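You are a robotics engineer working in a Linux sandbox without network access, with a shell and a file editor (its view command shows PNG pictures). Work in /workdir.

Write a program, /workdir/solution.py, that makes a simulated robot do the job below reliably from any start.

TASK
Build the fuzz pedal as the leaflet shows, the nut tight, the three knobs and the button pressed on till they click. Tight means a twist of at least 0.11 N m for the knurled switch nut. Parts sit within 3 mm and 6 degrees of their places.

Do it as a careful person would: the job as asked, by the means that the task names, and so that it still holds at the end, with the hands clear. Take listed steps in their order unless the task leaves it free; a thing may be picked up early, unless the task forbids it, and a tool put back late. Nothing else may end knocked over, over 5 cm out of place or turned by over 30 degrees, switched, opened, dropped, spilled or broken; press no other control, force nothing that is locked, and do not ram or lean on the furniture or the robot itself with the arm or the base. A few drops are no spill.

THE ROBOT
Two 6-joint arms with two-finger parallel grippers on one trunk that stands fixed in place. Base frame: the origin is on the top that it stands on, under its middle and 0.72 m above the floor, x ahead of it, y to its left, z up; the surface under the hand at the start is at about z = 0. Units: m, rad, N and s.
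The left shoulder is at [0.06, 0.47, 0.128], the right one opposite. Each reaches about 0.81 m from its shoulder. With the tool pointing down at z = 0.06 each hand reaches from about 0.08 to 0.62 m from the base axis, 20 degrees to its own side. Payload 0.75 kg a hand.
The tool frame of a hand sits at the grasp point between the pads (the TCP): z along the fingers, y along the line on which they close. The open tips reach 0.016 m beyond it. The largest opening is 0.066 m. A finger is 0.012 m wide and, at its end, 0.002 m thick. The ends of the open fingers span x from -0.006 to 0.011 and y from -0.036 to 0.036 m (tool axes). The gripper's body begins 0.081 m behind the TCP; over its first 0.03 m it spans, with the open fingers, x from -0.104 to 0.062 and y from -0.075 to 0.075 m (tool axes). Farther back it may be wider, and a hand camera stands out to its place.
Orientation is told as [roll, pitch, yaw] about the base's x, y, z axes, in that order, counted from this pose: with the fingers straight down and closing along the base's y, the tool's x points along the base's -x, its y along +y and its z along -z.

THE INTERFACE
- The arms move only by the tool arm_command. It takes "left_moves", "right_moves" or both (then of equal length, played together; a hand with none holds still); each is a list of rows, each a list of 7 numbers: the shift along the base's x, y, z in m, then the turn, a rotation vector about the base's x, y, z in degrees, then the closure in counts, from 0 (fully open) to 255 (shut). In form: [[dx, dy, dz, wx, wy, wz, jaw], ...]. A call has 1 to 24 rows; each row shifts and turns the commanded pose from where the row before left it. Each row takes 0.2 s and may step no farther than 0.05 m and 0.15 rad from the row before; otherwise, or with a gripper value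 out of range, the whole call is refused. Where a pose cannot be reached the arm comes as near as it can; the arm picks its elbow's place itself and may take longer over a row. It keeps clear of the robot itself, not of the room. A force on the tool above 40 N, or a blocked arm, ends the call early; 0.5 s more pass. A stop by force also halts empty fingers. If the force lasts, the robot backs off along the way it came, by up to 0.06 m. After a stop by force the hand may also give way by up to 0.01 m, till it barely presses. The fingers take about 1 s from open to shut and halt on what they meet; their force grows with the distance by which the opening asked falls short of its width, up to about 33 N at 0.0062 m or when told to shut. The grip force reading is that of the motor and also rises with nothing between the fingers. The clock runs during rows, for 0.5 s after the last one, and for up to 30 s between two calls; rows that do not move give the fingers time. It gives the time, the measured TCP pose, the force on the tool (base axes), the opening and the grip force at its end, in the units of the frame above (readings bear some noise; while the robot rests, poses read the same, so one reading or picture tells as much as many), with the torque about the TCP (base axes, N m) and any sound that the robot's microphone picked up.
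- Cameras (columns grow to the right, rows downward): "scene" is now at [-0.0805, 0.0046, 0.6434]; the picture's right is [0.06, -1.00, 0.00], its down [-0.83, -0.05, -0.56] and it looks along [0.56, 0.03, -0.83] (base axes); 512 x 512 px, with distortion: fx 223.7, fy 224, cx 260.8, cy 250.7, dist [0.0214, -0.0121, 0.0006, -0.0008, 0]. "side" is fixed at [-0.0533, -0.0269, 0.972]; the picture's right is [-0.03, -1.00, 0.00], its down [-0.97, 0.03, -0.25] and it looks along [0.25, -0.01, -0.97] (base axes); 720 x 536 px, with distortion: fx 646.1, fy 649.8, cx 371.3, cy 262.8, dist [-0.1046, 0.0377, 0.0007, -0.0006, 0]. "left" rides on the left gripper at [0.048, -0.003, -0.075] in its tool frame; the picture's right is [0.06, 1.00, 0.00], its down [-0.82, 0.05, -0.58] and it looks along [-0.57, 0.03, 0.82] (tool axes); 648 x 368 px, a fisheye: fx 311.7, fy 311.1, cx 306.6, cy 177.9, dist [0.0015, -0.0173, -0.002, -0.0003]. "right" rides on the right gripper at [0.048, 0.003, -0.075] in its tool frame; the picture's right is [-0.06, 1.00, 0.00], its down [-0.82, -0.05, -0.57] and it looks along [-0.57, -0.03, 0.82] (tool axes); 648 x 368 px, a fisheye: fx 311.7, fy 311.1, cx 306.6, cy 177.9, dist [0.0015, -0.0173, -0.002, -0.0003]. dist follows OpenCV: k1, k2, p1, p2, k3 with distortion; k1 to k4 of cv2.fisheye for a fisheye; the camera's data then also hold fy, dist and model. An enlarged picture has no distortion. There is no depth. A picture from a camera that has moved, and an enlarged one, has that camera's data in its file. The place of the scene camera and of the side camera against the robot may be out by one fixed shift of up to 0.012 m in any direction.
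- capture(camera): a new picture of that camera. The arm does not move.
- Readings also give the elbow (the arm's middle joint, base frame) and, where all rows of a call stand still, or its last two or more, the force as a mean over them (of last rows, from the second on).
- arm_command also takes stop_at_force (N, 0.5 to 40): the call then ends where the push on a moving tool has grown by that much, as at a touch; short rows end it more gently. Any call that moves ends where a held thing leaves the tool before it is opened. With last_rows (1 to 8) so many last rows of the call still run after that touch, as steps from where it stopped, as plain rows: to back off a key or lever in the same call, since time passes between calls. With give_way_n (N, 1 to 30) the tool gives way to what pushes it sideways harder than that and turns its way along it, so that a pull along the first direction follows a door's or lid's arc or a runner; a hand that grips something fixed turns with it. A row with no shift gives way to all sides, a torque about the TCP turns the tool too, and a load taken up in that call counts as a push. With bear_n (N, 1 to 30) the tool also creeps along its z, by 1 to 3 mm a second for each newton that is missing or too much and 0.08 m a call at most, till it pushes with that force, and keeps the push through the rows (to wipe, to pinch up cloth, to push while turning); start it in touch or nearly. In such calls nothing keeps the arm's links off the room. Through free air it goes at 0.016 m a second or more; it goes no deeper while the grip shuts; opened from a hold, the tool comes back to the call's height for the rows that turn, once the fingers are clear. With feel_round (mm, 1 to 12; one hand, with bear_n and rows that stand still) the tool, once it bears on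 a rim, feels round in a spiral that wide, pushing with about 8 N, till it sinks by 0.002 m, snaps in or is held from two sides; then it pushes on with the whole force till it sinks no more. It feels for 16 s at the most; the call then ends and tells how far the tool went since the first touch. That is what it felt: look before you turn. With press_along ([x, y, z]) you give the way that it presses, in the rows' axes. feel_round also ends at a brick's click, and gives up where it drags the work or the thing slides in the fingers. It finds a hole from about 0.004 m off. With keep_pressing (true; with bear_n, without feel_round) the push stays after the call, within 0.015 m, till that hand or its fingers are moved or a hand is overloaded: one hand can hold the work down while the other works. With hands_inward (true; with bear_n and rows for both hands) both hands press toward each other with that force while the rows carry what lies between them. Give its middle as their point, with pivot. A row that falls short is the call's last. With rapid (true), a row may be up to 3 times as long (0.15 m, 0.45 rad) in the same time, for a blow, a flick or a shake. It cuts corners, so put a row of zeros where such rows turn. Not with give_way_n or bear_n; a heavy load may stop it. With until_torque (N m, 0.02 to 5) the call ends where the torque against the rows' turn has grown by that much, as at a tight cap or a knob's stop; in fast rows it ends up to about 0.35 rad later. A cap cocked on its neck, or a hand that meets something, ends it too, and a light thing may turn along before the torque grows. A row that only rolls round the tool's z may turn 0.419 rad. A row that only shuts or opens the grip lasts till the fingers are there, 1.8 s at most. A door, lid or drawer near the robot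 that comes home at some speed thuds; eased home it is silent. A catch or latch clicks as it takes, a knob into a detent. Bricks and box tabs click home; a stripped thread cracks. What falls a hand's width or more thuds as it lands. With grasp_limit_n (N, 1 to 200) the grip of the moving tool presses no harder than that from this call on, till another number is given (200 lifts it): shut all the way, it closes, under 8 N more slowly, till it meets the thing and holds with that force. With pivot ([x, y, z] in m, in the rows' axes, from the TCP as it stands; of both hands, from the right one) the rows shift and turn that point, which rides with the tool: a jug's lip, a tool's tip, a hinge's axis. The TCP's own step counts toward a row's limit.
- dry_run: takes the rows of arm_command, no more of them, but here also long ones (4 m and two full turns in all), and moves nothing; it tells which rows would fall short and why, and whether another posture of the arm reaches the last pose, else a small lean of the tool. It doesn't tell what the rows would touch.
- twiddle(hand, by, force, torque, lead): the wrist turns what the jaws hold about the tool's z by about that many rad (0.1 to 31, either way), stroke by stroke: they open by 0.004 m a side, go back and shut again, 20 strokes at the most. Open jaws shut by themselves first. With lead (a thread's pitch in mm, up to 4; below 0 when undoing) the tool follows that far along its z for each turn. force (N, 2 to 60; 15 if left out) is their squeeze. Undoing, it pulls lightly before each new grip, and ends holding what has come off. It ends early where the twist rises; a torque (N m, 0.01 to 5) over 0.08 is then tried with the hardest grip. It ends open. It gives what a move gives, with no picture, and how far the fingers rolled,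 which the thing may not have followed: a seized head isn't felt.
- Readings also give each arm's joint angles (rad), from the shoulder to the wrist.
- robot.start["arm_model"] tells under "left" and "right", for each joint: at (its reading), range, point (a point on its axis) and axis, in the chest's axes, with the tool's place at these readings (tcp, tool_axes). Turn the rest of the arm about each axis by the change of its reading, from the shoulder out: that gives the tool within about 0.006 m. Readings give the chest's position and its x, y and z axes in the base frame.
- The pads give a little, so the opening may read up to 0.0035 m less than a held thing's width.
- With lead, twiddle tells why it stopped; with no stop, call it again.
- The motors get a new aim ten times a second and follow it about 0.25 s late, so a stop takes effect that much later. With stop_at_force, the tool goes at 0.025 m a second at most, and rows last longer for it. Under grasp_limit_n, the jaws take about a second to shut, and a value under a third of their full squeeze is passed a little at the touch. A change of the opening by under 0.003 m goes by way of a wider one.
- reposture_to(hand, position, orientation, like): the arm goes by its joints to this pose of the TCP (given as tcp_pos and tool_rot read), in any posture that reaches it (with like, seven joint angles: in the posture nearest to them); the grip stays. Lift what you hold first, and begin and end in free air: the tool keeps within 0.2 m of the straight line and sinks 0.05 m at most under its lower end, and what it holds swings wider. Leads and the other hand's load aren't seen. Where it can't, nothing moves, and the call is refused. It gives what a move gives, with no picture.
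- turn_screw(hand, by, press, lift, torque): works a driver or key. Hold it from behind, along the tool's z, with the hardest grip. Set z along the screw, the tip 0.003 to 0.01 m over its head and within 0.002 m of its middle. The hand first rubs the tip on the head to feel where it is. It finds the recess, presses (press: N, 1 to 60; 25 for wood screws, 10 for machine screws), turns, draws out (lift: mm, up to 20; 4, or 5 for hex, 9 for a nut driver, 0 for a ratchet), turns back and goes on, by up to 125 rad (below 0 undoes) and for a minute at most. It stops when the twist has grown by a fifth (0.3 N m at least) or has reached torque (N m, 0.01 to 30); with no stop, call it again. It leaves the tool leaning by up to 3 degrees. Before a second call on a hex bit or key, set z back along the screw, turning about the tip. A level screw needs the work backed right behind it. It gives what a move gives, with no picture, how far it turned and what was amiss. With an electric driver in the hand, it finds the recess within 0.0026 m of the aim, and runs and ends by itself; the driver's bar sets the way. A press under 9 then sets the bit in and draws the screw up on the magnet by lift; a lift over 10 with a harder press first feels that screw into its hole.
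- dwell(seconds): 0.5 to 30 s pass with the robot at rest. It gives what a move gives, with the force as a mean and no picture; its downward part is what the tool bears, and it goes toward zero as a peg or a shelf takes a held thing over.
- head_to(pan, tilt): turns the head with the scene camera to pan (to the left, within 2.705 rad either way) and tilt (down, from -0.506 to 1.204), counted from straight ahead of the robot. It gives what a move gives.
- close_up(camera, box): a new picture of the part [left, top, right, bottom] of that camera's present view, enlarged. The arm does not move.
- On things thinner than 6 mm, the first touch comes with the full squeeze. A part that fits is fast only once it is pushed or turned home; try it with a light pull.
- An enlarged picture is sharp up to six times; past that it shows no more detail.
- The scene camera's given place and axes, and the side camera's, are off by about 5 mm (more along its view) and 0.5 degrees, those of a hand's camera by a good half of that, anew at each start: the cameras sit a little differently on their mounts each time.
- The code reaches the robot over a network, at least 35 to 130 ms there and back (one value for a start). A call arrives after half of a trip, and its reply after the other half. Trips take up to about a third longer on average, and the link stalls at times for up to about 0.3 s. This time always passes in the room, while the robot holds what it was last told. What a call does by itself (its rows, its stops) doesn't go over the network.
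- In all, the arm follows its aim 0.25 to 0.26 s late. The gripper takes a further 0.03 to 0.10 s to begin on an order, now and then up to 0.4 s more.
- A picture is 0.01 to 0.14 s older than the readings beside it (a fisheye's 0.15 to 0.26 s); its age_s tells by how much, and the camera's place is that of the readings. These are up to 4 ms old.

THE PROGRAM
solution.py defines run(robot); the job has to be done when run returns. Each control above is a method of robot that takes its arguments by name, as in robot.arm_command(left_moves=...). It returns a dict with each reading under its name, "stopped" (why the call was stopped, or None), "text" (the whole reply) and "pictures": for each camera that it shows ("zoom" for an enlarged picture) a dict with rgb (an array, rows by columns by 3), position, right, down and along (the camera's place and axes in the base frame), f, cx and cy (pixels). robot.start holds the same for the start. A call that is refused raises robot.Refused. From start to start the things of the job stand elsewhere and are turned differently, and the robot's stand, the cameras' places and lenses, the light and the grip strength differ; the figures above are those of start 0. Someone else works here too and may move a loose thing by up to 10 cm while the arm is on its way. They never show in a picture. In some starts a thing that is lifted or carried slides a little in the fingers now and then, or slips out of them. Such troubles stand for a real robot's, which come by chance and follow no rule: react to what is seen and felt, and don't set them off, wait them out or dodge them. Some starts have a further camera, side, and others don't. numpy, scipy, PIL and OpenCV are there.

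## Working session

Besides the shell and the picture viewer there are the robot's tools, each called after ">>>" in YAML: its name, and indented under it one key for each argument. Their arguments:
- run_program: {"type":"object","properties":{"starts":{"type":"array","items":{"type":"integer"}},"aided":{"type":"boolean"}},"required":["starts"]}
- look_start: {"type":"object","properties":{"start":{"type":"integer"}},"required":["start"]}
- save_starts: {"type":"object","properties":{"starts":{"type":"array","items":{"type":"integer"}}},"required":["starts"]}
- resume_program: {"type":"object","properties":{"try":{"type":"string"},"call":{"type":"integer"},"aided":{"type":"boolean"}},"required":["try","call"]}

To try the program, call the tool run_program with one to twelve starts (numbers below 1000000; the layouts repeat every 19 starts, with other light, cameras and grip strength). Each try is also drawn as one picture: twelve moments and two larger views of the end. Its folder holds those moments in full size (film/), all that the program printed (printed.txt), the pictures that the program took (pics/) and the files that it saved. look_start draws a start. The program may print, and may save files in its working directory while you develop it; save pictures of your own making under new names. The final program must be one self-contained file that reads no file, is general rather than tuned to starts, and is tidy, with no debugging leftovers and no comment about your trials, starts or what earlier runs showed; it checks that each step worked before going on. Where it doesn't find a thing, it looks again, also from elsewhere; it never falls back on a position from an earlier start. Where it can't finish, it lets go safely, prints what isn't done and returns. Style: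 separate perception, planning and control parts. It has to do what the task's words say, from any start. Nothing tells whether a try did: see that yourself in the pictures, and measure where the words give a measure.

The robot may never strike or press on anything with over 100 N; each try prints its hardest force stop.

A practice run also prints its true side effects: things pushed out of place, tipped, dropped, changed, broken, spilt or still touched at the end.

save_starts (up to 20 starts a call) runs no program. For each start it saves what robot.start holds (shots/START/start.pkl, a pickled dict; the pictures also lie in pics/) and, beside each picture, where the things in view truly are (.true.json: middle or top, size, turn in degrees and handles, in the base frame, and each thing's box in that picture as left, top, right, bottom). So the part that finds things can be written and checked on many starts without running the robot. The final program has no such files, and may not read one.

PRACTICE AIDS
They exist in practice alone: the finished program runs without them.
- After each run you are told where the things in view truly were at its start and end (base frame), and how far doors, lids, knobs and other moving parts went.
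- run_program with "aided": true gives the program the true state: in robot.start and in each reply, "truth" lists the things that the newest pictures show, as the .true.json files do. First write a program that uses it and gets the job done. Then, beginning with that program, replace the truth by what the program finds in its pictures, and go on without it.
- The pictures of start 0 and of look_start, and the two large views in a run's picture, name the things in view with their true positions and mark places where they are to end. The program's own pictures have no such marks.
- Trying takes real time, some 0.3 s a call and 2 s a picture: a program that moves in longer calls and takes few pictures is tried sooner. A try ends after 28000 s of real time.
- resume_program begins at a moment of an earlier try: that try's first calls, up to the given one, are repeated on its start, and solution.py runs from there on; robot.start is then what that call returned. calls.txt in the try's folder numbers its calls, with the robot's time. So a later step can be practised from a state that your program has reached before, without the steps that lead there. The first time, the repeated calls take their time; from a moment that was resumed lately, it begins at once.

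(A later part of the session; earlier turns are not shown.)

```bash
cd /workdir && cat src/35_belief.py src/40_survey.py
```

```text
# ======================================================================================
# Perception: one joint estimate of where hands, cameras and things truly are
# ======================================================================================

class Belief:
    """A Kalman filter over a tree of frames whose root, None, is the robot's base frame.

    A hand hangs on its arm's read joint angles plus two unknown errors for each joint: a lasting
    bias, and a play that changes whenever the joint turns.
    """

    BIAS = np.array([15, 20, 20, 40, 40, 40]) * 1e-3
    PLAY = np.array([1.2, 1.5, 2.0, 4.0, 4.0, 4.0]) * 1e-3

    def __init__(self):
        self.parent, self.local, self.block = {}, {}, {}
        self.shapes, self.chains, self.angles = {}, {}, {}
        self.covariance = np.zeros((0, 0))
        self.berth = 0.0        # further room to leave round the microphone and the leaflets

    def add_arm(self, hand, chain, angles):
        self.chains[hand], self.angles[hand] = chain, angles
        self.place(hand + " bias", None, np.zeros(6), np.diag(self.BIAS ** 2))
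        self.place(hand + " play", None, np.zeros(6), np.diag(self.PLAY ** 2))
        self.place(hand, None, pose(), spread(0.5 * MM, 0.15 * DEG))

    def place(self, name, parent, local, covariance):
        """Set a frame anew, forgetting what was known of it."""
        if name not in self.block:
            self.block[name] = slice(len(self.covariance), len(self.covariance) + 6)
            self.covariance = block_diag(self.covariance, covariance)
        block = self.block[name]
        self.covariance[block, :] = self.covariance[:, block] = 0
        self.covariance[block, block] = covariance
        self.parent[name], self.local[name] = parent, local

    def loosen(self, name, covariance):
        self.covariance[self.block[name], self.block[name]] += covariance

    def attach(self, name, parent):
        """Let a frame ride on another one from now on."""
        local, slopes = self._between(parent, name)
        change = np.eye(len(self.covariance))
        change[self.block[name]] = slopes
        self.covariance = change @ self.covariance @ change.T
        self.parent[name], self.local[name] = parent, local

    def restate(self, name, change):
        """Replace a frame by one that is fixed to it, as when a part turns out to lie the other way round."""
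        block, slopes = self.block[name], carried_over(change)
        self.local[name] = self.local[name] @ change
        self.covariance[block, :] = slopes @ self.covariance[block, :]
        self.covariance[:, block] = self.covariance[:, block] @ slopes.T

    def riders(self, name):
        """The things that ride on a frame."""
        return [other for other in self.shapes if self.parent[other] == name]

    def goes_with_hand(self, name):
        return name is not None and (name in HANDS or self.goes_with_hand(self.parent[name]))

    def arm_moved(self, hand, angles):
        kept = np.exp(-np.abs(angles - self.angles[hand]) / 0.04 - 0.02)
        block = self.block[hand + " play"]
        self.covariance[block, :] *= kept[:, None]
        self.covariance[:, block] *= kept
        self.covariance[block, block] += np.diag((1 - kept ** 2) * self.PLAY ** 2)
        self.local[hand + " play"] *= kept
        self.angles[hand] = angles

    def true_chain(self, hand):
        """The arm's kinematics from read joint angles to where the fingers truly are."""
        chain = copy.copy(self.chains[hand])
        chain.zero = chain.zero - self.local[hand + " bias"] - self.local[hand + " play"]
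        chain.tool = chain.tool @ self.local[hand]
        return chain

    def _frame(self, name):
        slopes = np.zeros((6, len(self.covariance)))
        if name is None:
            return pose(), slopes
        if name in self.chains:
            frame, by_joint = self.true_chain(name).jacobian(self.angles[name])
            slopes[:, self.block[name + " bias"]] = slopes[:, self.block[name + " play"]] = by_joint
        else:
            above, slopes = self._frame(self.parent[name])
            frame, slopes = above @ self.local[name], carried_over(self.local[name]) @ slopes
        slopes[:, self.block[name]] += np.eye(6)
        return frame, slopes

    def _between(self, outer, name):
        (first, first_slopes), (second, second_slopes) = self._frame(outer), self._frame(name)
        between = inverse(first) @ second
        return between, second_slopes - carried_over(between) @ first_slopes

    def pose(self, name, outer=None):
        return self._between(outer, name)[0]

    def doubt(self, name, outer=None):
        slopes = self._between(outer, name)[1]
        return slopes @ self.covariance @ slopes.T

    def observe(self, name, outer, measured, information):
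        """Take in a measurement of one frame's pose in another; it may leave directions open."""
        start, change = dict(self.local), np.zeros(len(self.covariance))
        for _ in range(3):
            between, slopes = self._between(outer, name)
            reach = self.covariance @ slopes.T
            gain = reach @ np.linalg.solve(np.eye(6) + information @ slopes @ reach, information)
            change = gain @ (offset(between, measured) + slopes @ change)
            for key, block in self.block.items():
                self.local[key] = start[key] + change[block] if start[key].ndim == 1 else nudged(start[key], change[block])
        self.covariance -= gain @ reach.T
        self.covariance = (self.covariance + self.covariance.T) / 2


# ======================================================================================
# Perception: the table as the scene camera sees it
# ======================================================================================

# Redness, blueness and brightness against the green mat (logarithms), and how much each may differ.
COLOURS = {
    "mat": ((0, 0, -0.2), (0.06, 0.06, 0.6)),
    "tray": ((0.05, 0.19, 0), (0.04, 0.045, 0.3)),
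    "base": ((0.15, 0.1, 0.15), (0.06, 0.045, 0.7)),
    "battery": ((0.22, -0.8, 0.35), (0.14, 0.4, 0.4)),
    "board": ((-0.37, -0.26, -0.7), (0.19, 0.17, 0.9)),
    "shell": ((0.68, -0.7, 0), (0.17, 0.25, 0.5)),
    "washer": ((0.11, 0.11, 0.5), (0.07, 0.06, 0.35)),
    "nut": ((0.14, 0.075, 0), (0.1, 0.045, 0.6)),
    "red": ((1.15, 0, -0.8), (0.3, 0.15, 0.6)),
    "cream": ((0.15, -0.04, 0.4), (0.08, 0.06, 0.3)),
    "blue": ((-0.22, 0.55, -0.3), (0.15, 0.15, 0.4)),
    "button": ((0.56, 0.8, -0.9), (0.15, 0.15, 0.8)),
}
LARGE = ("shell", "base", "board", "battery")
SMALL = ("button", "red", "blue", "washer", "cream", "nut")
PALE = ("base", "washer", "cream")
FEET = ("left foot", "right foot", "post's foot")


def tones(light):
    return np.stack([light[..., 0] - light[..., 1], light[..., 2] - light[..., 1], light[..., 1]], -1)


def along_sight(camera, point, height):
    """The place at this height that shows in the camera where the point does."""
    eye = camera[:3, 3]
    return eye + (point - eye) * (eye[2] - height) / (eye[2] - point[2])


class TableMap:
    """Pictures laid flat on the table, in colours relative to the mat; rows run along x, columns along y."""

    CELL, LOW, SIZE, HEIGHT = 1.0 * MM, np.array([-0.07, -0.5]), (640, 1040), 8 * MM

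    def __init__(self, views, camera):
        self.views, self.camera = views, camera
        cells = self.place(np.indices(self.SIZE).reshape(2, -1).T)
        in_camera = apply(inverse(camera), cells)
        light, inset = np.zeros((*self.SIZE, 3), np.float32), np.zeros(self.SIZE)
        for view in views:
            pixels = view.project(in_camera).reshape(*self.SIZE, 2).astype(np.float32)
            depth = np.minimum(pixels, view.size - 1 - pixels).min(2)
            colours = cv2.remap(np.log(view.rgb.astype(np.float32) + 10), pixels, None, cv2.INTER_LINEAR)
            light[depth > inset], inset = colours[depth > inset], np.maximum(inset, depth)
        self.known = inset > 0
        light = cv2.GaussianBlur(light, (0, 0), 0.8)
        self.colour = self.against_mat(light)
        self.white = np.median((self.colour - tones(light))[self.known], 0)
        self.glaring = light.max(2) > np.log(190)

    def place(self, cells):
        cells = np.atleast_2d(cells)
        return np.c_[self.LOW + cells * self.CELL, np.full(len(cells), self.HEIGHT)]

    def cells(self, points):
        """Where points above the table show in the map."""
        eye = self.camera[:3, 3]
        flat = eye[:2] + (points[:, :2] - eye[:2]) * (eye[2] - self.HEIGHT) / (eye[2] - points[:, 2:])
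        return (flat - self.LOW) / self.CELL

    def against_mat(self, light):
        """Redness, blueness and brightness (as logarithms) less those of the mat nearby."""
        colour = tones(light)
        coarse, known = colour[::4, ::4], self.known[::4, ::4]
        greenness = -coarse[..., :2].sum(2)
        usual = np.median(coarse[known & (greenness > np.percentile(greenness[known], 50))], 0)
        mat = np.broadcast_to(usual, coarse.shape)
        for tolerance, reach in (((0.07, 0.07, 0.6), 20), ((0.045, 0.045, 0.35), 12)):
            weight = cv2.erode((known & np.all(np.abs(coarse - mat) < tolerance, 2)).astype(np.float32), np.ones((3, 3)))
            mat = ((cv2.GaussianBlur(coarse * weight[..., None], (0, 0), reach) + 1e-3 * mat)
                   / (cv2.GaussianBlur(weight, (0, 0), reach)[..., None] + 1e-3))
        return colour - cv2.resize(mat.astype(np.float32), self.SIZE[::-1])

    def likeness(self, name, leeway=1):
        """How well each cell suits a thing's colour; a pale thing that glares may be bleached to white."""
        usual, tolerance = np.float32(COLOURS[name])
        error = (self.colour - usual) / tolerance
        if name in PALE:
            bleach = (self.white - usual) / tolerance * np.float32([1, 1, 0])
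            error -= (self.glaring * np.clip(error @ bleach / (bleach @ bleach + 1e-6), 0, 1))[..., None] * bleach
        like = self.known * np.exp(-0.25 * ((error / leeway) ** 2).sum(2) ** 2)
        return like if leeway == 1 else like * (1 - self.likeness("mat")) * (1 - self.likeness("tray"))

    def covered(self, shape, frame, rim=2):
        """The cells in which a thing shows, with a rim of so many cells."""
        mask = np.zeros(self.SIZE, np.uint8)
        for corners in shape.pieces:
            cells = self.cells(np.minimum(apply(frame, corners), (1, 1, 0.3)))
            cv2.fillConvexPoly(mask, cv2.convexHull(np.int32(cells[:, ::-1])), 1)
        return cv2.dilate(mask, np.ones((2 * rim + 1,) * 2)) > 0

    def spots(self, name, free, leeway):
        """The likeliest places of a part, by colour and size, in the free cells: (likeness, point)."""
        like = self.likeness(name, leeway) * free
        size = np.ptp(PARTS[name].shape.corners(), axis=0)[:2].min() / self.CELL
        if name in LARGE:
            response = cv2.GaussianBlur(like, (0, 0), 0.3 * size)
        else:
            radius = np.hypot(*np.mgrid[-22:23, -22:23]) / (size / 2)
            body = (radius < 1) & (radius > 0.6 * (name in RINGS))
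            rest = ~body & (np.abs(radius - 1.2) > 0.2) & (radius < 1.8)
            response = cv2.filter2D(like, -1, np.float32(body / body.sum() - rest / rest.sum()))
        peaks = np.argwhere((response == cv2.dilate(response, np.ones((25, 25)))) & (response > 0.08) & free)
        strengths = response[tuple(peaks.T)]
        return [(strengths[k], self.place(peaks[k])[0]) for k in np.argsort(-strengths)[:4]]

    def trays(self):
        """The middle, turn and size (mm) of each grey tray."""
        grey = cv2.morphologyEx(np.uint8(self.likeness("tray") > 0.4), cv2.MORPH_OPEN, np.ones((7, 7)))
        for outline in cv2.findContours(grey, cv2.RETR_EXTERNAL, cv2.CHAIN_APPROX_SIMPLE)[0]:
            if cv2.contourArea(outline) > 5000:
                middle, size, turn = cv2.minAreaRect(outline[:, 0, ::-1].copy())
                yield self.place(np.array(middle))[0], turn * DEG, np.array(size) + 8

    def back_edge(self):
        """How far ahead the mat is free: up to the leaflets, or else as far as the map goes."""
        share = (self.likeness("mat") > 0.3)[:, 480:900].mean(1)
        covered = np.flatnonzero((share < 0.12) & (np.arange(len(share)) > 380))
        return self.place(np.array([covered[0] if len(covered) else len(share), 520]))[0]

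    def view_of(self, point):
        """The picture that has the point farthest from its border."""
        seen = apply(inverse(self.camera), [point])
        return max(self.views, key=lambda view: np.minimum(view.project(seen), view.size - view.project(seen)).min())

    def raised(self, point, height):
        return along_sight(self.camera, point, height)


class Survey:
    """Finds things on the table, mainly with the scene camera, and enters them in the belief."""

    NAME = "scene camera"

    def __init__(self, robot, belief, mistaken=()):
        self.robot, self.belief = robot, belief
        robot.head_to(pan=0.0, tilt=1.1)
        self.whole = View(robot.capture(camera="scene")["pictures"]["scene"])
        belief.place(self.NAME, None, self.whole.frame, spread(8 * MM, 0.5 * DEG))
        self.mistaken = list(mistaken)      # (name, place) of finds that a closer look did not bear out
        self.rough = set()                  # the parts that no hand's camera has seen yet

    def picture(self, points):
        """An enlarged picture that takes in these points."""
        pixels = self.whole.project(apply(inverse(self.whole.frame), points))
        box = np.clip([pixels.min(0), pixels.max(0)], 0, self.whole.size - 1)
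        return View(self.robot.close_up(camera="scene", box=[int(edge) for edge in box.ravel()])["pictures"]["zoom"])

    def table_map(self):
        views = [self.picture([(x, y + side, 0) for x in xs for side in (-0.17, 0.17)])
                 for xs in ((-0.06, 0.3), (0.22, 0.6)) for y in (-0.33, -0.1, 0.13, 0.36)]
        return TableMap(views, self.belief.pose(self.NAME))

    def enter(self, name, shape, frame, covariance, camera, height_doubt):
        """Enter a thing as seen from a camera, whose errors it shares; its distance follows from its height."""
        seen = inverse(self.belief.pose(camera)) @ frame
        sight = np.r_[unit(seen[:3, :3].T @ seen[:3, 3]), 0, 0, 0]
        self.belief.shapes[name] = shape
        self.belief.place(name, camera, seen, covariance + 0.1 ** 2 * np.outer(sight, sight))
        self.belief.attach(name, None)
        upward = np.r_[frame[2, :3], 0, 0, 0]
        self.belief.observe(name, None, frame, np.outer(upward, upward) / height_doubt ** 2)

    def furnish(self, table):
        """Enter what stays where it is: the trays, the leaflets and the microphone."""
        close = spread(1 * MM, 0.01 * DEG)
        for k, (middle, turn, size) in enumerate(table.trays()):
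            self.enter(f"tray {k}", tray_shape(*size), pose(middle * (1, 1, 0), rot(turn * EZ)), close, self.NAME, 1 * MM)
        edge = table.raised(table.back_edge(), 0.0)
        self.enter("leaflets", leaflet_shape(), pose(edge), close, self.NAME, 1 * MM)
        self.find_microphone([edge[0] - 0.03], 14)

    def find_microphone(self, distances, margin, least=-1):
        """Enter the microphone, which hangs about this far ahead, with so many millimetres of room round it."""
        view = self.picture([(x + more, y, z) for x in distances for more in (-0.07, 0.03) for y in (-0.35, 0.35) for z in (0.15, 0.4)])
        camera, shape = self.belief.pose(self.NAME), microphone_shape()
        tried = [slide(view, shape, inverse(camera) @ pose((x, y, 0)), 0.035 * view.f / 0.6, 0)
                 for x in distances for y in np.arange(-0.32, 0.33, 0.04)]
        score, seen = max(tried, key=lambda entry: entry[0])
        if score > least:
            spot = along_sight(camera, apply(camera @ seen, shape.middle()), shape.middle()[2]) * (1, 1, 0)
            spot[0] -= np.clip(spot[0] - max(distances), 0.012, 0.04)       # its distance is unsure, and nearer is safer
            self.enter("microphone", pillar((24 + margin, 226 - margin, 480)), pose(spot), spread(1 * MM, 0.01 * DEG), self.NAME, 1 * MM)

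    def floor_under(self, table, point, name):
        """The height of what a part lies on if it shows at this point of the map: mat, tray or shell."""
        heights = np.arange(40, 0, -1) * MM
        sight = np.array([table.raised(point, height) for height in heights])
        inside = [shape.distance(apply(inverse(self.belief.pose(other)), sight)) < 0.5 * MM
                  for other, shape in self.belief.shapes.items()
                  if other.startswith("tray") or (other == "shell" and name in SMALL)]
        return max([0.0, *heights[np.any(inside, 0)]]) if inside else 0.0

    def free_cells(self, table, name, taken):
        """Where the map can show this part rather than one of the things named."""
        free = np.ones(table.SIZE, bool)
        for other in (*FEET, "leaflets", *taken):
            if other != name and other in self.belief.shapes:
                rim = 16 if other in FEET and name in SMALL else 2
                free &= ~table.covered(self.belief.shapes[other], self.belief.pose(other), rim)
        return free

    def mistakes_at(self, name, point):
        return sum(other == name and np.hypot(*(place - point)[:2]) < 0.025 for other, place in self.mistaken)

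    def fit_at(self, table, name, point):
        """The best fit of a part's edges at a spot of the map, however it is turned there."""
        shape, view, back = plain_shape(name), table.view_of(point), inverse(table.camera)
        floor = self.floor_under(table, point, name) * (0.5 if name in LARGE else 2 if name == "washer" else 1)
        shows_at = {"base": 5 * MM, "board": 5 * MM}.get(name, 1.5 * shape.middle()[2])
        frame = pose(table.raised(point, floor + shows_at) * (1, 1, 0) + floor * EZ)
        tilt = {"base": 0.5, "shell": 4}.get(name, 7)
        covariance = spread(3 * MM, np.array([tilt, tilt, 3]) * DEG)
        if name in LARGE:
            candidates = [back @ turned for turned in spun(frame, range(0, 360, 8))]
            fit = best_of(view, shape, candidates, 0.3 * np.ptp(shape.corners(), axis=0).max(), covariance)
        else:
            fit = locate(view, shape, [back @ frame], covariance, keep=1)
        found = table.camera @ fit.seen if name in LARGE or fit.score > 0.5 else frame
        if name in SMALL:       # its tilt cannot be told from so far away
            found = pose(apply(found, shape.middle()) - shape.middle())
        return fit.score, pose(table.raised(found[:3, 3], floor), found[:3, :3])

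    def find(self, table, name, taken, leeway=1):
        """The pose at which the map shows a part, or None."""
        spots = table.spots(name, self.free_cells(table, name, taken), leeway)
        strongest = max((strength for strength, point in spots if not self.mistakes_at(name, point)), default=0)
        best = (0.6, None)
        for strength, point in spots:
            if strength > 0.5 * strongest or name in SMALL:
                score, frame = self.fit_at(table, name, point)
                raised = name == "washer" and frame[2, 3] > 0       # a flat washer is laid out where fingers can take it
                merit = score + strength * (1 + raised) if name in SMALL else 1.5 * score + 0.3 * strength
                best = max(best, (merit - 0.55 * self.mistakes_at(name, frame[:3, 3]), frame), key=lambda entry: entry[0])
        return best[1]

    def update(self, table, camera=NAME):
        """Enter the loose parts and the pedal wherever they are not yet known to be."""
        belief = self.belief
        pedal = belief.riders("base")
        placed = [name for name in belief.shapes if belief.parent[name] in ("base", *HANDS)]
        for name in (*LARGE, *SMALL):
            shows = "shell" if name == "base" and "shell" in pedal else name
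            if name in placed:
                continue
            taken = [other for other in (LARGE if name in LARGE else PARTS)
                     if not (name == "base" and other in ("base", *pedal)) and belief.parent.get(other) not in HANDS]
            frame = self.find(table, shows, taken)
            if frame is None and name not in belief.shapes:
                frame = self.find(table, shows, [other for other in taken if other not in LARGE])
            if frame is None and name not in belief.shapes:
                frame = self.find(table, shows, taken, leeway=2.5)
            if frame is not None:
                if name == "base":
                    frame = levelled(frame if shows == name else frame @ inverse(belief.local[shows]))
                if name not in belief.shapes or np.hypot(*(belief.pose(name) - frame)[:2, 3]) > 0.015:
                    tilt = 1 if name == "base" else 8
                    self.enter(name, plain_shape(name), frame, spread(3.5 * MM, np.array([tilt, tilt, 4]) * DEG), camera, 4 * MM)
                    self.rough.add(name)
```

```bash
cd /workdir && cat src/45_eyes.py src/50_kinematics.py src/55_room.py
```

```text
# ======================================================================================
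# Perception: looking with a hand's camera
# ======================================================================================

class HandCamera:
    """Takes enlarged pictures from one hand and works what they show into the belief."""

    def __init__(self, robot, belief, hand):
        picture = robot.start["pictures"][hand]
        self.robot, self.belief, self.hand, self.name = robot, belief, hand, hand + " camera"
        self.f, self.centre = picture["f"], np.array([picture["cx"], picture["cy"]])
        self.size = np.array(picture["rgb"].shape[1::-1])
        self.mount = inverse(read_pose(robot.start, hand)) @ camera_frame(picture)
        self.finger_sightings = 0
        belief.place(self.name, hand, self.mount, spread(3.5 * MM, 0.35 * DEG))

    def pixels(self, points):
        """Where points of the camera frame lie in the whole fisheye picture."""
        aside = np.linalg.norm(points[:, :2], axis=1, keepdims=True)
        return self.centre + self.f * np.arctan2(aside, points[:, 2:]) * unit(points[:, :2])

    def snap(self, name):
        """A picture of as much of the thing as can be in sight, wherever it may be."""
        seen = self.belief.pose(name, self.name)
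        points = self.belief.shapes[name].edges(inverse(seen)[:3, 3])[0]
        for shape, frame, margin in self.blockers(name):
            back = inverse(frame)
            open_view = ~shape.hides(apply(back @ seen, points), back[:3, 3], margin - 1.5 * MM)
            points = points[open_view] if open_view.sum() > 10 else points
        doubt = np.sqrt(np.linalg.eigvalsh(self.belief.doubt(name, self.name)[:3, :3])[-1])
        return self.picture(apply(seen, points), 3 * doubt)

    def picture(self, points, slack):
        """An enlarged picture of points of the camera frame, with this much room round them."""
        spots, slack = self.pixels(points), 8 + self.f * slack / np.linalg.norm(points.mean(0))
        limits = np.maximum(self.centre - 210, 0), np.minimum(self.centre + 210, self.size - 1)
        low, high = np.clip(spots.min(0) - slack, *limits), np.clip(spots.max(0) + slack, *limits)
        half = np.maximum((high - low) / 2, 55)
        middle = np.clip((low + high) / 2, half, self.size - half - 1)
        return self.close_up([*(middle - half), *(middle + half)])

    def close_up(self, box):
        view = View(self.robot.close_up(camera=self.hand, box=[int(edge) for edge in box])["pictures"]["zoom"])
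        chain = self.belief.chains[self.hand]
        angles = chain.solve(view.frame @ inverse(self.mount), self.belief.angles[self.hand])
        if angles is not None:
            self.belief.arm_moved(self.hand, angles)
        return view

    def blockers(self, name):
        """What may stand between the camera and the thing."""
        found = []
        place = self.belief.pose(name)[:3, 3]
        for other, shape in self.belief.shapes.items():
            if other != name and (other in PARTS or other == self.hand) and (name, other) != ("switch", "base"):
                if np.linalg.norm(self.belief.pose(other)[:3, 3] - place) < 0.2:
                    touching = {self.belief.parent[other], other} & {self.belief.parent[name], name} - {None}
                    margin = 0.8 * MM if other == self.hand else -0.2 * MM if touching else 1.0 * MM
                    found.append((shape, self.belief.pose(other, self.name), margin))
        return found

    def fit(self, view, name, change=pose()):
        """The thing's best fit in the view, sought round where it is believed to be, or round a changed pose."""
        slopes = carried_over(change)
        covariance = 1.5 * slopes @ self.belief.doubt(name, self.name) @ slopes.T + spread(0.2 * MM, 0.3 * DEG)
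        prior = self.belief.pose(name, self.name) @ change
        return locate(view, self.belief.shapes[name], [prior], covariance, self.blockers(name))

    def fit_level(self, view, name):
        """The best fit of a part that stands level, as most do."""
        frame, covariance = self.belief.pose(name), spread(0.2 * MM, np.array([1.5, 1.5, 4]) * DEG)
        covariance[:3, :3] += 1.5 * self.belief.doubt(name, self.name)[:3, :3]
        prior = inverse(self.belief.pose(self.name)) @ shifted(levelled(frame), frame[2, 3] * EZ)
        return locate(view, self.belief.shapes[name], [prior], covariance, self.blockers(name))

    def take_in(self, name, fit):
        """Work a fit into the belief, allowing for the model's own errors."""
        sight = fit.seen[:3, :3].T @ fit.seen[:3, 3]
        floor = spread(0.06 * MM, 0.15 * DEG)
        floor[:3, :3] += np.outer(sight, sight) * 0.003 ** 2
        information = fit.information @ np.linalg.inv(np.eye(6) + floor @ fit.information)
        self.belief.observe(name, self.name, fit.seen, information)

    def surprise(self, name, fit):
        """The squared distance, in standard deviations, of a fit from what was believed."""
        error = offset(self.belief.pose(name, self.name), fit.seen)
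        doubt = self.belief.doubt(name, self.name) + spread(0.25 * MM, 0.3 * DEG)
        return error @ np.linalg.solve(np.eye(6) + fit.information @ doubt, fit.information @ error)

    def in_sight(self, name):
        """Whether enough of a thing's edges should show for a fit."""
        seen = self.belief.pose(name, self.name)
        points, _, weights = self.belief.shapes[name].edges(inverse(seen)[:3, 3])
        open_view = ~self.belief.shapes[name].hides(points, inverse(seen)[:3, 3], -0.12 * MM)
        for shape, frame, margin in self.blockers(name):
            open_view &= ~shape.hides(apply(inverse(frame) @ seen, points), inverse(frame)[:3, 3], margin)
        return weights[open_view].sum() > 18

    def look(self, name, slacks=(spread(0, 0),), loose=None):
        """Measure a thing; returns whether it was seen.

        The thing, or the frame `loose` that it rides on, may have moved since the last look:
        `slacks` are covariances of such a move, tried in turn.
        """
        for slack in slacks if self.in_sight(name) else ():
            self.belief.loosen(loose or name, slack)
            fit = self.fit(self.snap(name), name)
            if fit.score > 0.5 and fit.support > 12 and self.surprise(name, fit) < 40:
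                self.take_in(name, fit)
                return True
            self.belief.loosen(loose or name, -slack)
        return False

    def turn_of(self, name):
        """By how much a thing has turned about the upright since the last look; the belief stays as it is."""
        slack = spread(4 * MM, np.array([2, 2, 8]) * DEG)
        self.belief.loosen(name, slack)
        fit = self.fit(self.snap(name), name)
        self.belief.loosen(name, -slack)
        return abs(yaw_of(inverse(self.belief.pose(name, self.name)) @ fit.seen)) if fit.score > 0.5 else np.inf

    def find_among(self, name, candidates, loose=None):
        """Find a thing that has moved far, near one of these poses; the frame `loose`, if given, has slid with it."""
        belief, shape = self.belief, self.belief.shapes[name]
        candidates = [inverse(belief.pose(self.name)) @ frame for frame in candidates]
        view = self.picture(np.vstack([apply(seen, shape.corners()) for seen in candidates]), 0.004)
        fit = best_of(view, shape, candidates, 0.008, spread(2 * MM, 5 * DEG), self.blockers(name))
        if fit.score < 0.6:
            return False
        between = belief.pose(name, loose or name)
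        move = between @ inverse(belief.pose(name, self.name)) @ fit.seen @ inverse(between)
        belief.restate(loose or name, levelled(move) if loose else move)
        return self.look(name, [sliding(3) if loose else spread(1.5 * MM, 4 * DEG)], loose)

    def find_fingers(self):
        """Learn how the camera sits on the hand from the open fingers in its picture."""
        fit = self.fit(self.close_up([*(self.centre - 160), *(self.centre + 160)]), self.hand)
        if fit.score > 0.7:
            self.belief.observe(self.hand, self.name, fit.seen, fit.information)
            self.finger_sightings += 1

    def any_way_round(self, view, name):
        """The best fit of a part near its believed place, whichever side it lies on and however it is turned."""
        shape, frame = self.belief.shapes[name], self.belief.pose(name)
        under = pose((*apply(frame, shape.middle())[:2], apply(frame, shape.corners())[:, 2].min().clip(0)))
        back, fits = inverse(self.belief.pose(self.name)), []
        reach = 0.008 + 2 * np.sqrt(np.trace(self.belief.doubt(name, self.name)[:3, :3]) / 3)
        for roll in (0,) if name == "base" else (0, 90, 180, -90):
            turns = (0,) if name in SMALL and roll % 180 == 0 else range(0, 360, 12)
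            candidates = [back @ turned @ resting(name, roll) for turned in spun(under, turns)]
            fits.append(best_of(view, shape, candidates, reach, spread(4 * MM, 7 * DEG), self.blockers(name), 2 if roll else 5))
        return max(fits, key=lambda fit: fit.merit)

    def colour_of(self, view, name, seen):
        """The knob or button whose hue a fitted part has, against that of the whole picture."""
        shape = self.belief.shapes[name]
        points = shape.middle() + 0.92 * (shape.samples[None, :, :3] - shape.middle())
        hues = tones(np.log(colours_at(view, seen, points) + 10))[0] - np.median(tones(np.log(view.rgb[::8, ::8] + 10.0)), (0, 1))
        errors = np.array([np.linalg.norm((hues - COLOURS[other][0])[:, :2], axis=1) for other in CLICKING])
        votes = np.bincount(errors.argmin(0), minlength=len(CLICKING))
        return CLICKING[np.argmax(votes * [0.25 if other in PALE else 1 for other in CLICKING])]     # glare pales any colour

    def recognise(self, name):
        """A first look at a part: whether it is there, and which way round it lies."""
        belief = self.belief
        belief.shapes[name] = plain_shape(name)
        view = self.snap(name)
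        other = self.fit(view, name, spun(pose(), [180])[0]) if name in LARGE else self.fit_level(view, name)
        fit = max(self.fit(view, name), other, key=lambda fit: fit.merit)
        if fit.score < 0.72:
            belief.loosen(name, sliding(6))
            wider = self.snap(name)
            other = self.any_way_round(wider, name)
            if other.score > 0.6 and other.merit > fit.merit + 5:
                fit, view = other, wider
        if fit.score < 0.5 or (name in CLICKING and self.colour_of(view, name, fit.seen) != name):
            return False
        self.turn_over(name, (inverse(belief.pose(name, self.name)) @ fit.seen)[:3, :3])
        self.allow_for_move(name, fit)
        self.take_in(name, fit)
        if name in SMALL and tilt_of(belief.pose(name)) > (90 if name in RINGS else 135) * DEG:
            self.turn_over(name, rot(np.pi * EX))       # the outline is the same either way up
        if name in CLICKING and tilt_of(belief.pose(name)) < 45 * DEG:
            if self.shows_bore(view) if name == "button" else not self.find_pointer(view, name):
                self.turn_over(name, rot(np.pi * EX))   # it stands on its head
        return True

    def allow_for_move(self, name, fit):
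        """Put a part that is found far from its believed place down to a move, rather than to the arm's errors."""
        shift = np.linalg.norm((self.belief.pose(name, self.name) - fit.seen)[:3, 3])
        excess = max(shift ** 2 / 3 - np.trace(self.belief.doubt(name, self.name)[:3, :3]) / 2, 0)
        self.belief.loosen(name, spread(np.sqrt(excess + (2 * MM) ** 2), np.array([0, 0, 5] if name == "base" else [5, 5, 5]) * DEG))

    def turn_over(self, name, turn):
        middle = self.belief.shapes[name].middle()
        self.belief.restate(name, pose(middle - turn @ middle, turn))

    def shows_bore(self, view):
        """Whether the button has a hole in its upper end."""
        shape, seen = Shape(0.5), self.belief.pose("button", self.name)
        shape.ring(0, 0, 10.8, 4.3)
        return refine(view, shape, seen, seen, spread(0.8 * MM, 0.1 * DEG), self.blockers("button")).score > 0.22

    def find_pointer(self, view, name):
        """Give an upright knob its turn; returns whether its top shows a pointer."""
        turn, clarity = pointer_turn(view, self.belief.pose(name, self.name))
        if clarity > 0.05:
            self.belief.restate(name, pose(rotation=rot(turn * EZ)))
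            self.belief.shapes[name] = PARTS[name].shape
        return clarity > 0.05


# ======================================================================================
# Planning: kinematics
# ======================================================================================

DOWN = np.diag([-1.0, 1.0, -1.0])


def read_pose(readings, hand):
    turn = Rotation.from_euler("xyz", readings[hand + "_tool_rot"]).as_matrix()
    return pose(readings[hand + "_tcp_pos"], turn @ DOWN)


class Chain:
    """The six joints of one arm, from the model that the robot gives of itself."""

    def __init__(self, start, hand):
        model = start["arm_model"][hand]
        self.used = [k for k, axis in enumerate(model["axis"]) if np.any(axis)]
        chest = pose(start["chest position"], np.array(start["chest axes"]).T)
        self.zero = np.array(model["at"])[self.used]
        self.low, self.high = np.array(model["range"])[self.used].T
        self.points = apply(chest, np.array(model["point"])[self.used])
        self.axes = unit(np.array(model["axis"])[self.used]) @ chest[:3, :3].T
        left, _, right = np.linalg.svd(np.array(model["tool_axes"]).T)
        self.tool = chest @ pose(model["tcp"], left @ right)

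    def links(self, angles):
        """The tool's pose, and a point on each joint's axis with that axis."""
        turn, shift = np.eye(3), np.zeros(3)
        points, axes = np.zeros((6, 3)), np.zeros((6, 3))
        for k, change in enumerate(angles - self.zero):
            points[k], axes[k] = turn @ self.points[k] + shift, turn @ self.axes[k]
            turn = turn @ rot(self.axes[k] * change)
            shift = points[k] - turn @ self.points[k]
        return pose(shift, turn) @ self.tool, points, axes

    def forward(self, angles):
        return self.links(angles)[0]

    def jacobian(self, angles):
        """The tool's pose, and its step (in its own axes) for a turn of each joint."""
        tool, points, axes = self.links(angles)
        return tool, np.c_[np.cross(axes, tool[:3, 3] - points) @ tool[:3, :3], axes @ tool[:3, :3]].T

    def solve(self, target, near):
        """Joint angles that reach the pose, found from a posture nearby; None if there are none."""
        angles = np.array(near, float)
        for _ in range(20):
            tool, slopes = self.jacobian(angles)
            error = offset(tool, target)
            if np.abs(error).max() < 2e-5:
                return angles
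            step = np.linalg.solve(slopes.T @ slopes + 1e-7 * np.eye(6), slopes.T @ error)
            angles += step * min(1.0, 0.5 / np.abs(step).max())
        return None

    def posture(self, target, near=None):
        """Joint angles for the pose with the elbow up and bent and every joint well in range, or None."""
        wrist = target[:3, 3] - 0.2 * target[:3, 2] - self.points[1]
        if np.linalg.norm(wrist) > 0.59:
            return None
        fresh = near is None
        if fresh:
            near = np.array([self.axes[0, 2] * np.arctan2(wrist[1], wrist[0]), 0.2, 1.6, 0.0, 1.3, 0.0])
            tool, slopes = self.jacobian(near)
            near[5] = np.sign(slopes[5, 5]) * yaw_of(inverse(tool) @ target)
        angles = self.solve(target, near)
        if angles is None:
            return None
        if fresh:
            angles[5] = wrap(angles[5])
        return angles if self.is_easy(angles, 0.12) else None

    def is_easy(self, angles, spare=0.0):
        """Whether the joints are off their stops and elbow and wrist are bent, with this much to spare."""
        return np.all((angles > self.low + 0.03 + spare) & (angles < self.high - 0.03 - spare)) and min(angles[2] - 0.43, angles[4] - 0.13) > spare

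    def line(self, start, end, spacing=0.02):
        """Postures that take the tool straight from one to the other, the last joint turning evenly."""
        first, last = (self.forward(np.r_[angles[:5], 0]) for angles in (start, end))
        count = 1 + int(max(np.linalg.norm(last[:3, 3] - first[:3, 3]) / spacing, np.abs(end - start).max() / 0.25))
        postures, near = [], np.r_[start[:5], 0]
        for share in np.arange(1, count + 1) / count:
            near = self.solve(blend(first, last, share), near)
            if near is None or np.any((near < self.low) | (near > self.high)):
                return None
            postures.append(near + (0, 0, 0, 0, 0, start[5] + share * (end[5] - start[5])))
        return postures


# ======================================================================================
# Planning: clearance and routes
# ======================================================================================

HAND_BALLS = np.array([(48, 0, -75, 17), (-72, 0, -118, 38), (0, 0, -135, 42), (0, 0, -170, 42), (0, 0, -205, 45)]
                      + [(0, y, -98, 32) for y in (-52, -26, 0, 26, 52)]) * MM


@functools.lru_cache(maxsize=64)
def hand_balls(opening):
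    """Balls (x, y, z, radius) in the tool frame that stand for the hand at an opening in millimetres."""
    fingers = [(2.4 + x * (5 + 0.35 * up), side * (opening / 2 + out), 16 - up, 0)
               for up in (0, 3, 6, 10, 14, 19, 25, 32, 40, 50, 60, 72) for side in (-1, 1)
               for x in (-1, -0.5, 0, 0.5, 1) for out in (0.1 * up, min(1.5 + 0.35 * up, 22))]
    return np.vstack([np.array(fingers) * MM, HAND_BALLS])


def load_balls(shape, in_tool):
    """Points on the box round a carried part, in the tool frame."""
    low, high = shape.bounds()
    grid = [np.linspace(a, b, 2 + int((b - a) / 0.015)) for a, b in zip(low, high)]
    points = apply(in_tool, list(itertools.product(*grid)))
    return np.c_[points, np.zeros(len(points))]


class Room:
    """The things that stand about, as they are now believed to stand."""

    def __init__(self, belief, without=()):
        self.things = []
        for name, shape in belief.shapes.items():
            if name not in without and not belief.goes_with_hand(name):
                frame, (low, high) = belief.pose(name), shape.bounds()
                berth = belief.berth * (name in ("microphone", "leaflets"))
                self.things.append((shape, inverse(frame), apply(frame, shape.middle()), np.linalg.norm(high - low) / 2, berth))

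    def gap(self, frame, balls, most=0.03):
        """The least distance between the things and these balls, given in a frame."""
        points, gap = apply(frame, balls[:, :3]), most
        for shape, back, middle, radius, berth in self.things:
            near = np.linalg.norm(points - middle, axis=1) - balls[:, 3] < radius + berth + gap
            if near.any():
                gap = min(gap, (shape.distance(apply(back, points[near])) - balls[near, 3]).min() - berth)
        return gap

    def arm_gap(self, chain, angles, balls):
        """The clearance of hand and forearm; the fingertips may come down to the table."""
        tool, points, _ = chain.links(angles)
        forearm = np.c_[np.linspace(points[4], points[2], 8), np.full(8, 0.045)]
        over_table = apply(tool, balls[:, :3])[:, 2] - balls[:, 3]
        over_table[balls[:, 2] > 0] += 4 * MM
        return min(self.gap(tool, balls), self.gap(pose(), forearm), over_table.min())


def ready_pose(hand, x=0.22, y=0.24, z=0.13, turn=45):
    """The tool pointing down on the hand's own side, with the camera facing the middle of the table."""
    side = 1 if hand == "left" else -1
    return pose((x, side * y, z), rot(-side * turn * DEG * EZ) @ DOWN)


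LEVERS = np.array([0.4, 0.45, 0.3, 0.2, 0.2, 0.1])      # roughly how far the hand moves for a turn of each joint


def joint_line(start, end):
    count = 1 + int(np.linalg.norm((end - start) * LEVERS) / 0.015)
    return list(np.linspace(start, end, count + 1)[1:])


def plain_ways(chain, start, end):
    """Lists of postures that take the tool from one to the other: straight, then over ever higher arches."""
    ends = [chain.forward(angles) for angles in (start, end)]
    top = max(frame[2, 3] for frame in ends)
    for rise in (None, 0.0, 0.025, 0.05, 0.09):
        stops = [start, end]
        if rise is not None:
            stops[1:1] = [chain.solve(shifted(frame, (top + rise - frame[2, 3]) * EZ), angles)
                          for frame, angles in zip(ends, (start, end))]
        if all(stop is not None for stop in stops):
            legs = [chain.line(a, b) for a, b in zip(stops, stops[1:])]
            if all(leg is not None for leg in legs):
                yield sum(legs, [])


def winding_way(is_clear, chain, start, end):
    """Postures from one to the other, found by growing a random tree from each till the two meet; or None."""
    random, trees = np.random.default_rng(0), ([[start]], [[end]])

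    def grow(tree, target):
        path = tree[np.argmin(np.linalg.norm((np.array([path[-1] for path in tree]) - target) * LEVERS, axis=1))]
        for angles in joint_line(path[-1], target):
            if not is_clear(angles):
                return path, False
            path = path + [angles]
            tree.append(path)
        return path, True

    def somewhere(tree):
        """A posture near one in the tree or, every other time, one over the open middle of the table."""
        near = tree[random.integers(len(tree))][-1]
        place = random.uniform((0.14, -0.12, 0.06), (0.28, 0.12, 0.18)) + (0, chain.forward(near)[1, 3], 0)
        middle = chain.posture(pose(place, DOWN)) if random.random() < 0.5 else None
        if middle is None:
            return near + random.normal(0, 0.045 / LEVERS)
        return np.r_[middle[:5], random.choice([start[5], end[5], near[5]])]

    for side in (0, 1) * 250:
        path = grow(trees[side], somewhere(trees[side]))[0]
        other, met = grow(trees[1 - side], path[-1])
        if met:
            return straightened(is_clear, other + path[::-1] if side else path + other[::-1])
    return None


def straightened(is_clear, path):
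    """The postures after the first of a path, with every corner cut that can be."""
    postures, here = [], 0
    while here < len(path) - 1:
        there = next((k for k in range(len(path) - 1, here + 1, -2) if all(map(is_clear, joint_line(path[here], path[k])))), here + 1)
        postures, here = postures + joint_line(path[here], path[there]), there
    return postures


def route(room, chain, start, end, balls):
    """The plainest way between two postures that keeps well clear, else one that touches nothing, else None.

    Near its ends a way need be no clearer than they are.
    """
    ends = np.array([chain.forward(angles) for angles in (start, end)])
    end_gaps = np.array([room.arm_gap(chain, angles, balls) for angles in (start, end)])
    if end_gaps[1] < -3 * MM:
        return None

    def is_clear(angles, wanted):
        tool = chain.forward(angles)
        if not chain.is_easy(angles) or tool[2, 2] > max(ends[:, 2, 2].max() + 0.05, -0.75):
            return False
        eased = end_gaps + 0.4 * np.maximum(np.linalg.norm(tool[:3, 3] - ends[:, :3, 3], axis=1) - 0.03, 0)
        return room.arm_gap(chain, angles, balls) > min(eased.min() - 1 * MM, wanted)

    for wanted in (15 * MM, 7 * MM, 1 * MM):
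        check = functools.partial(is_clear, wanted=wanted)
        postures = next((way for way in plain_ways(chain, start, end) if all(map(check, way))), None)
        if postures is None and wanted < 10 * MM:
            postures = winding_way(check, chain, start, end)
        if postures is not None:
            return postures
    return None
```

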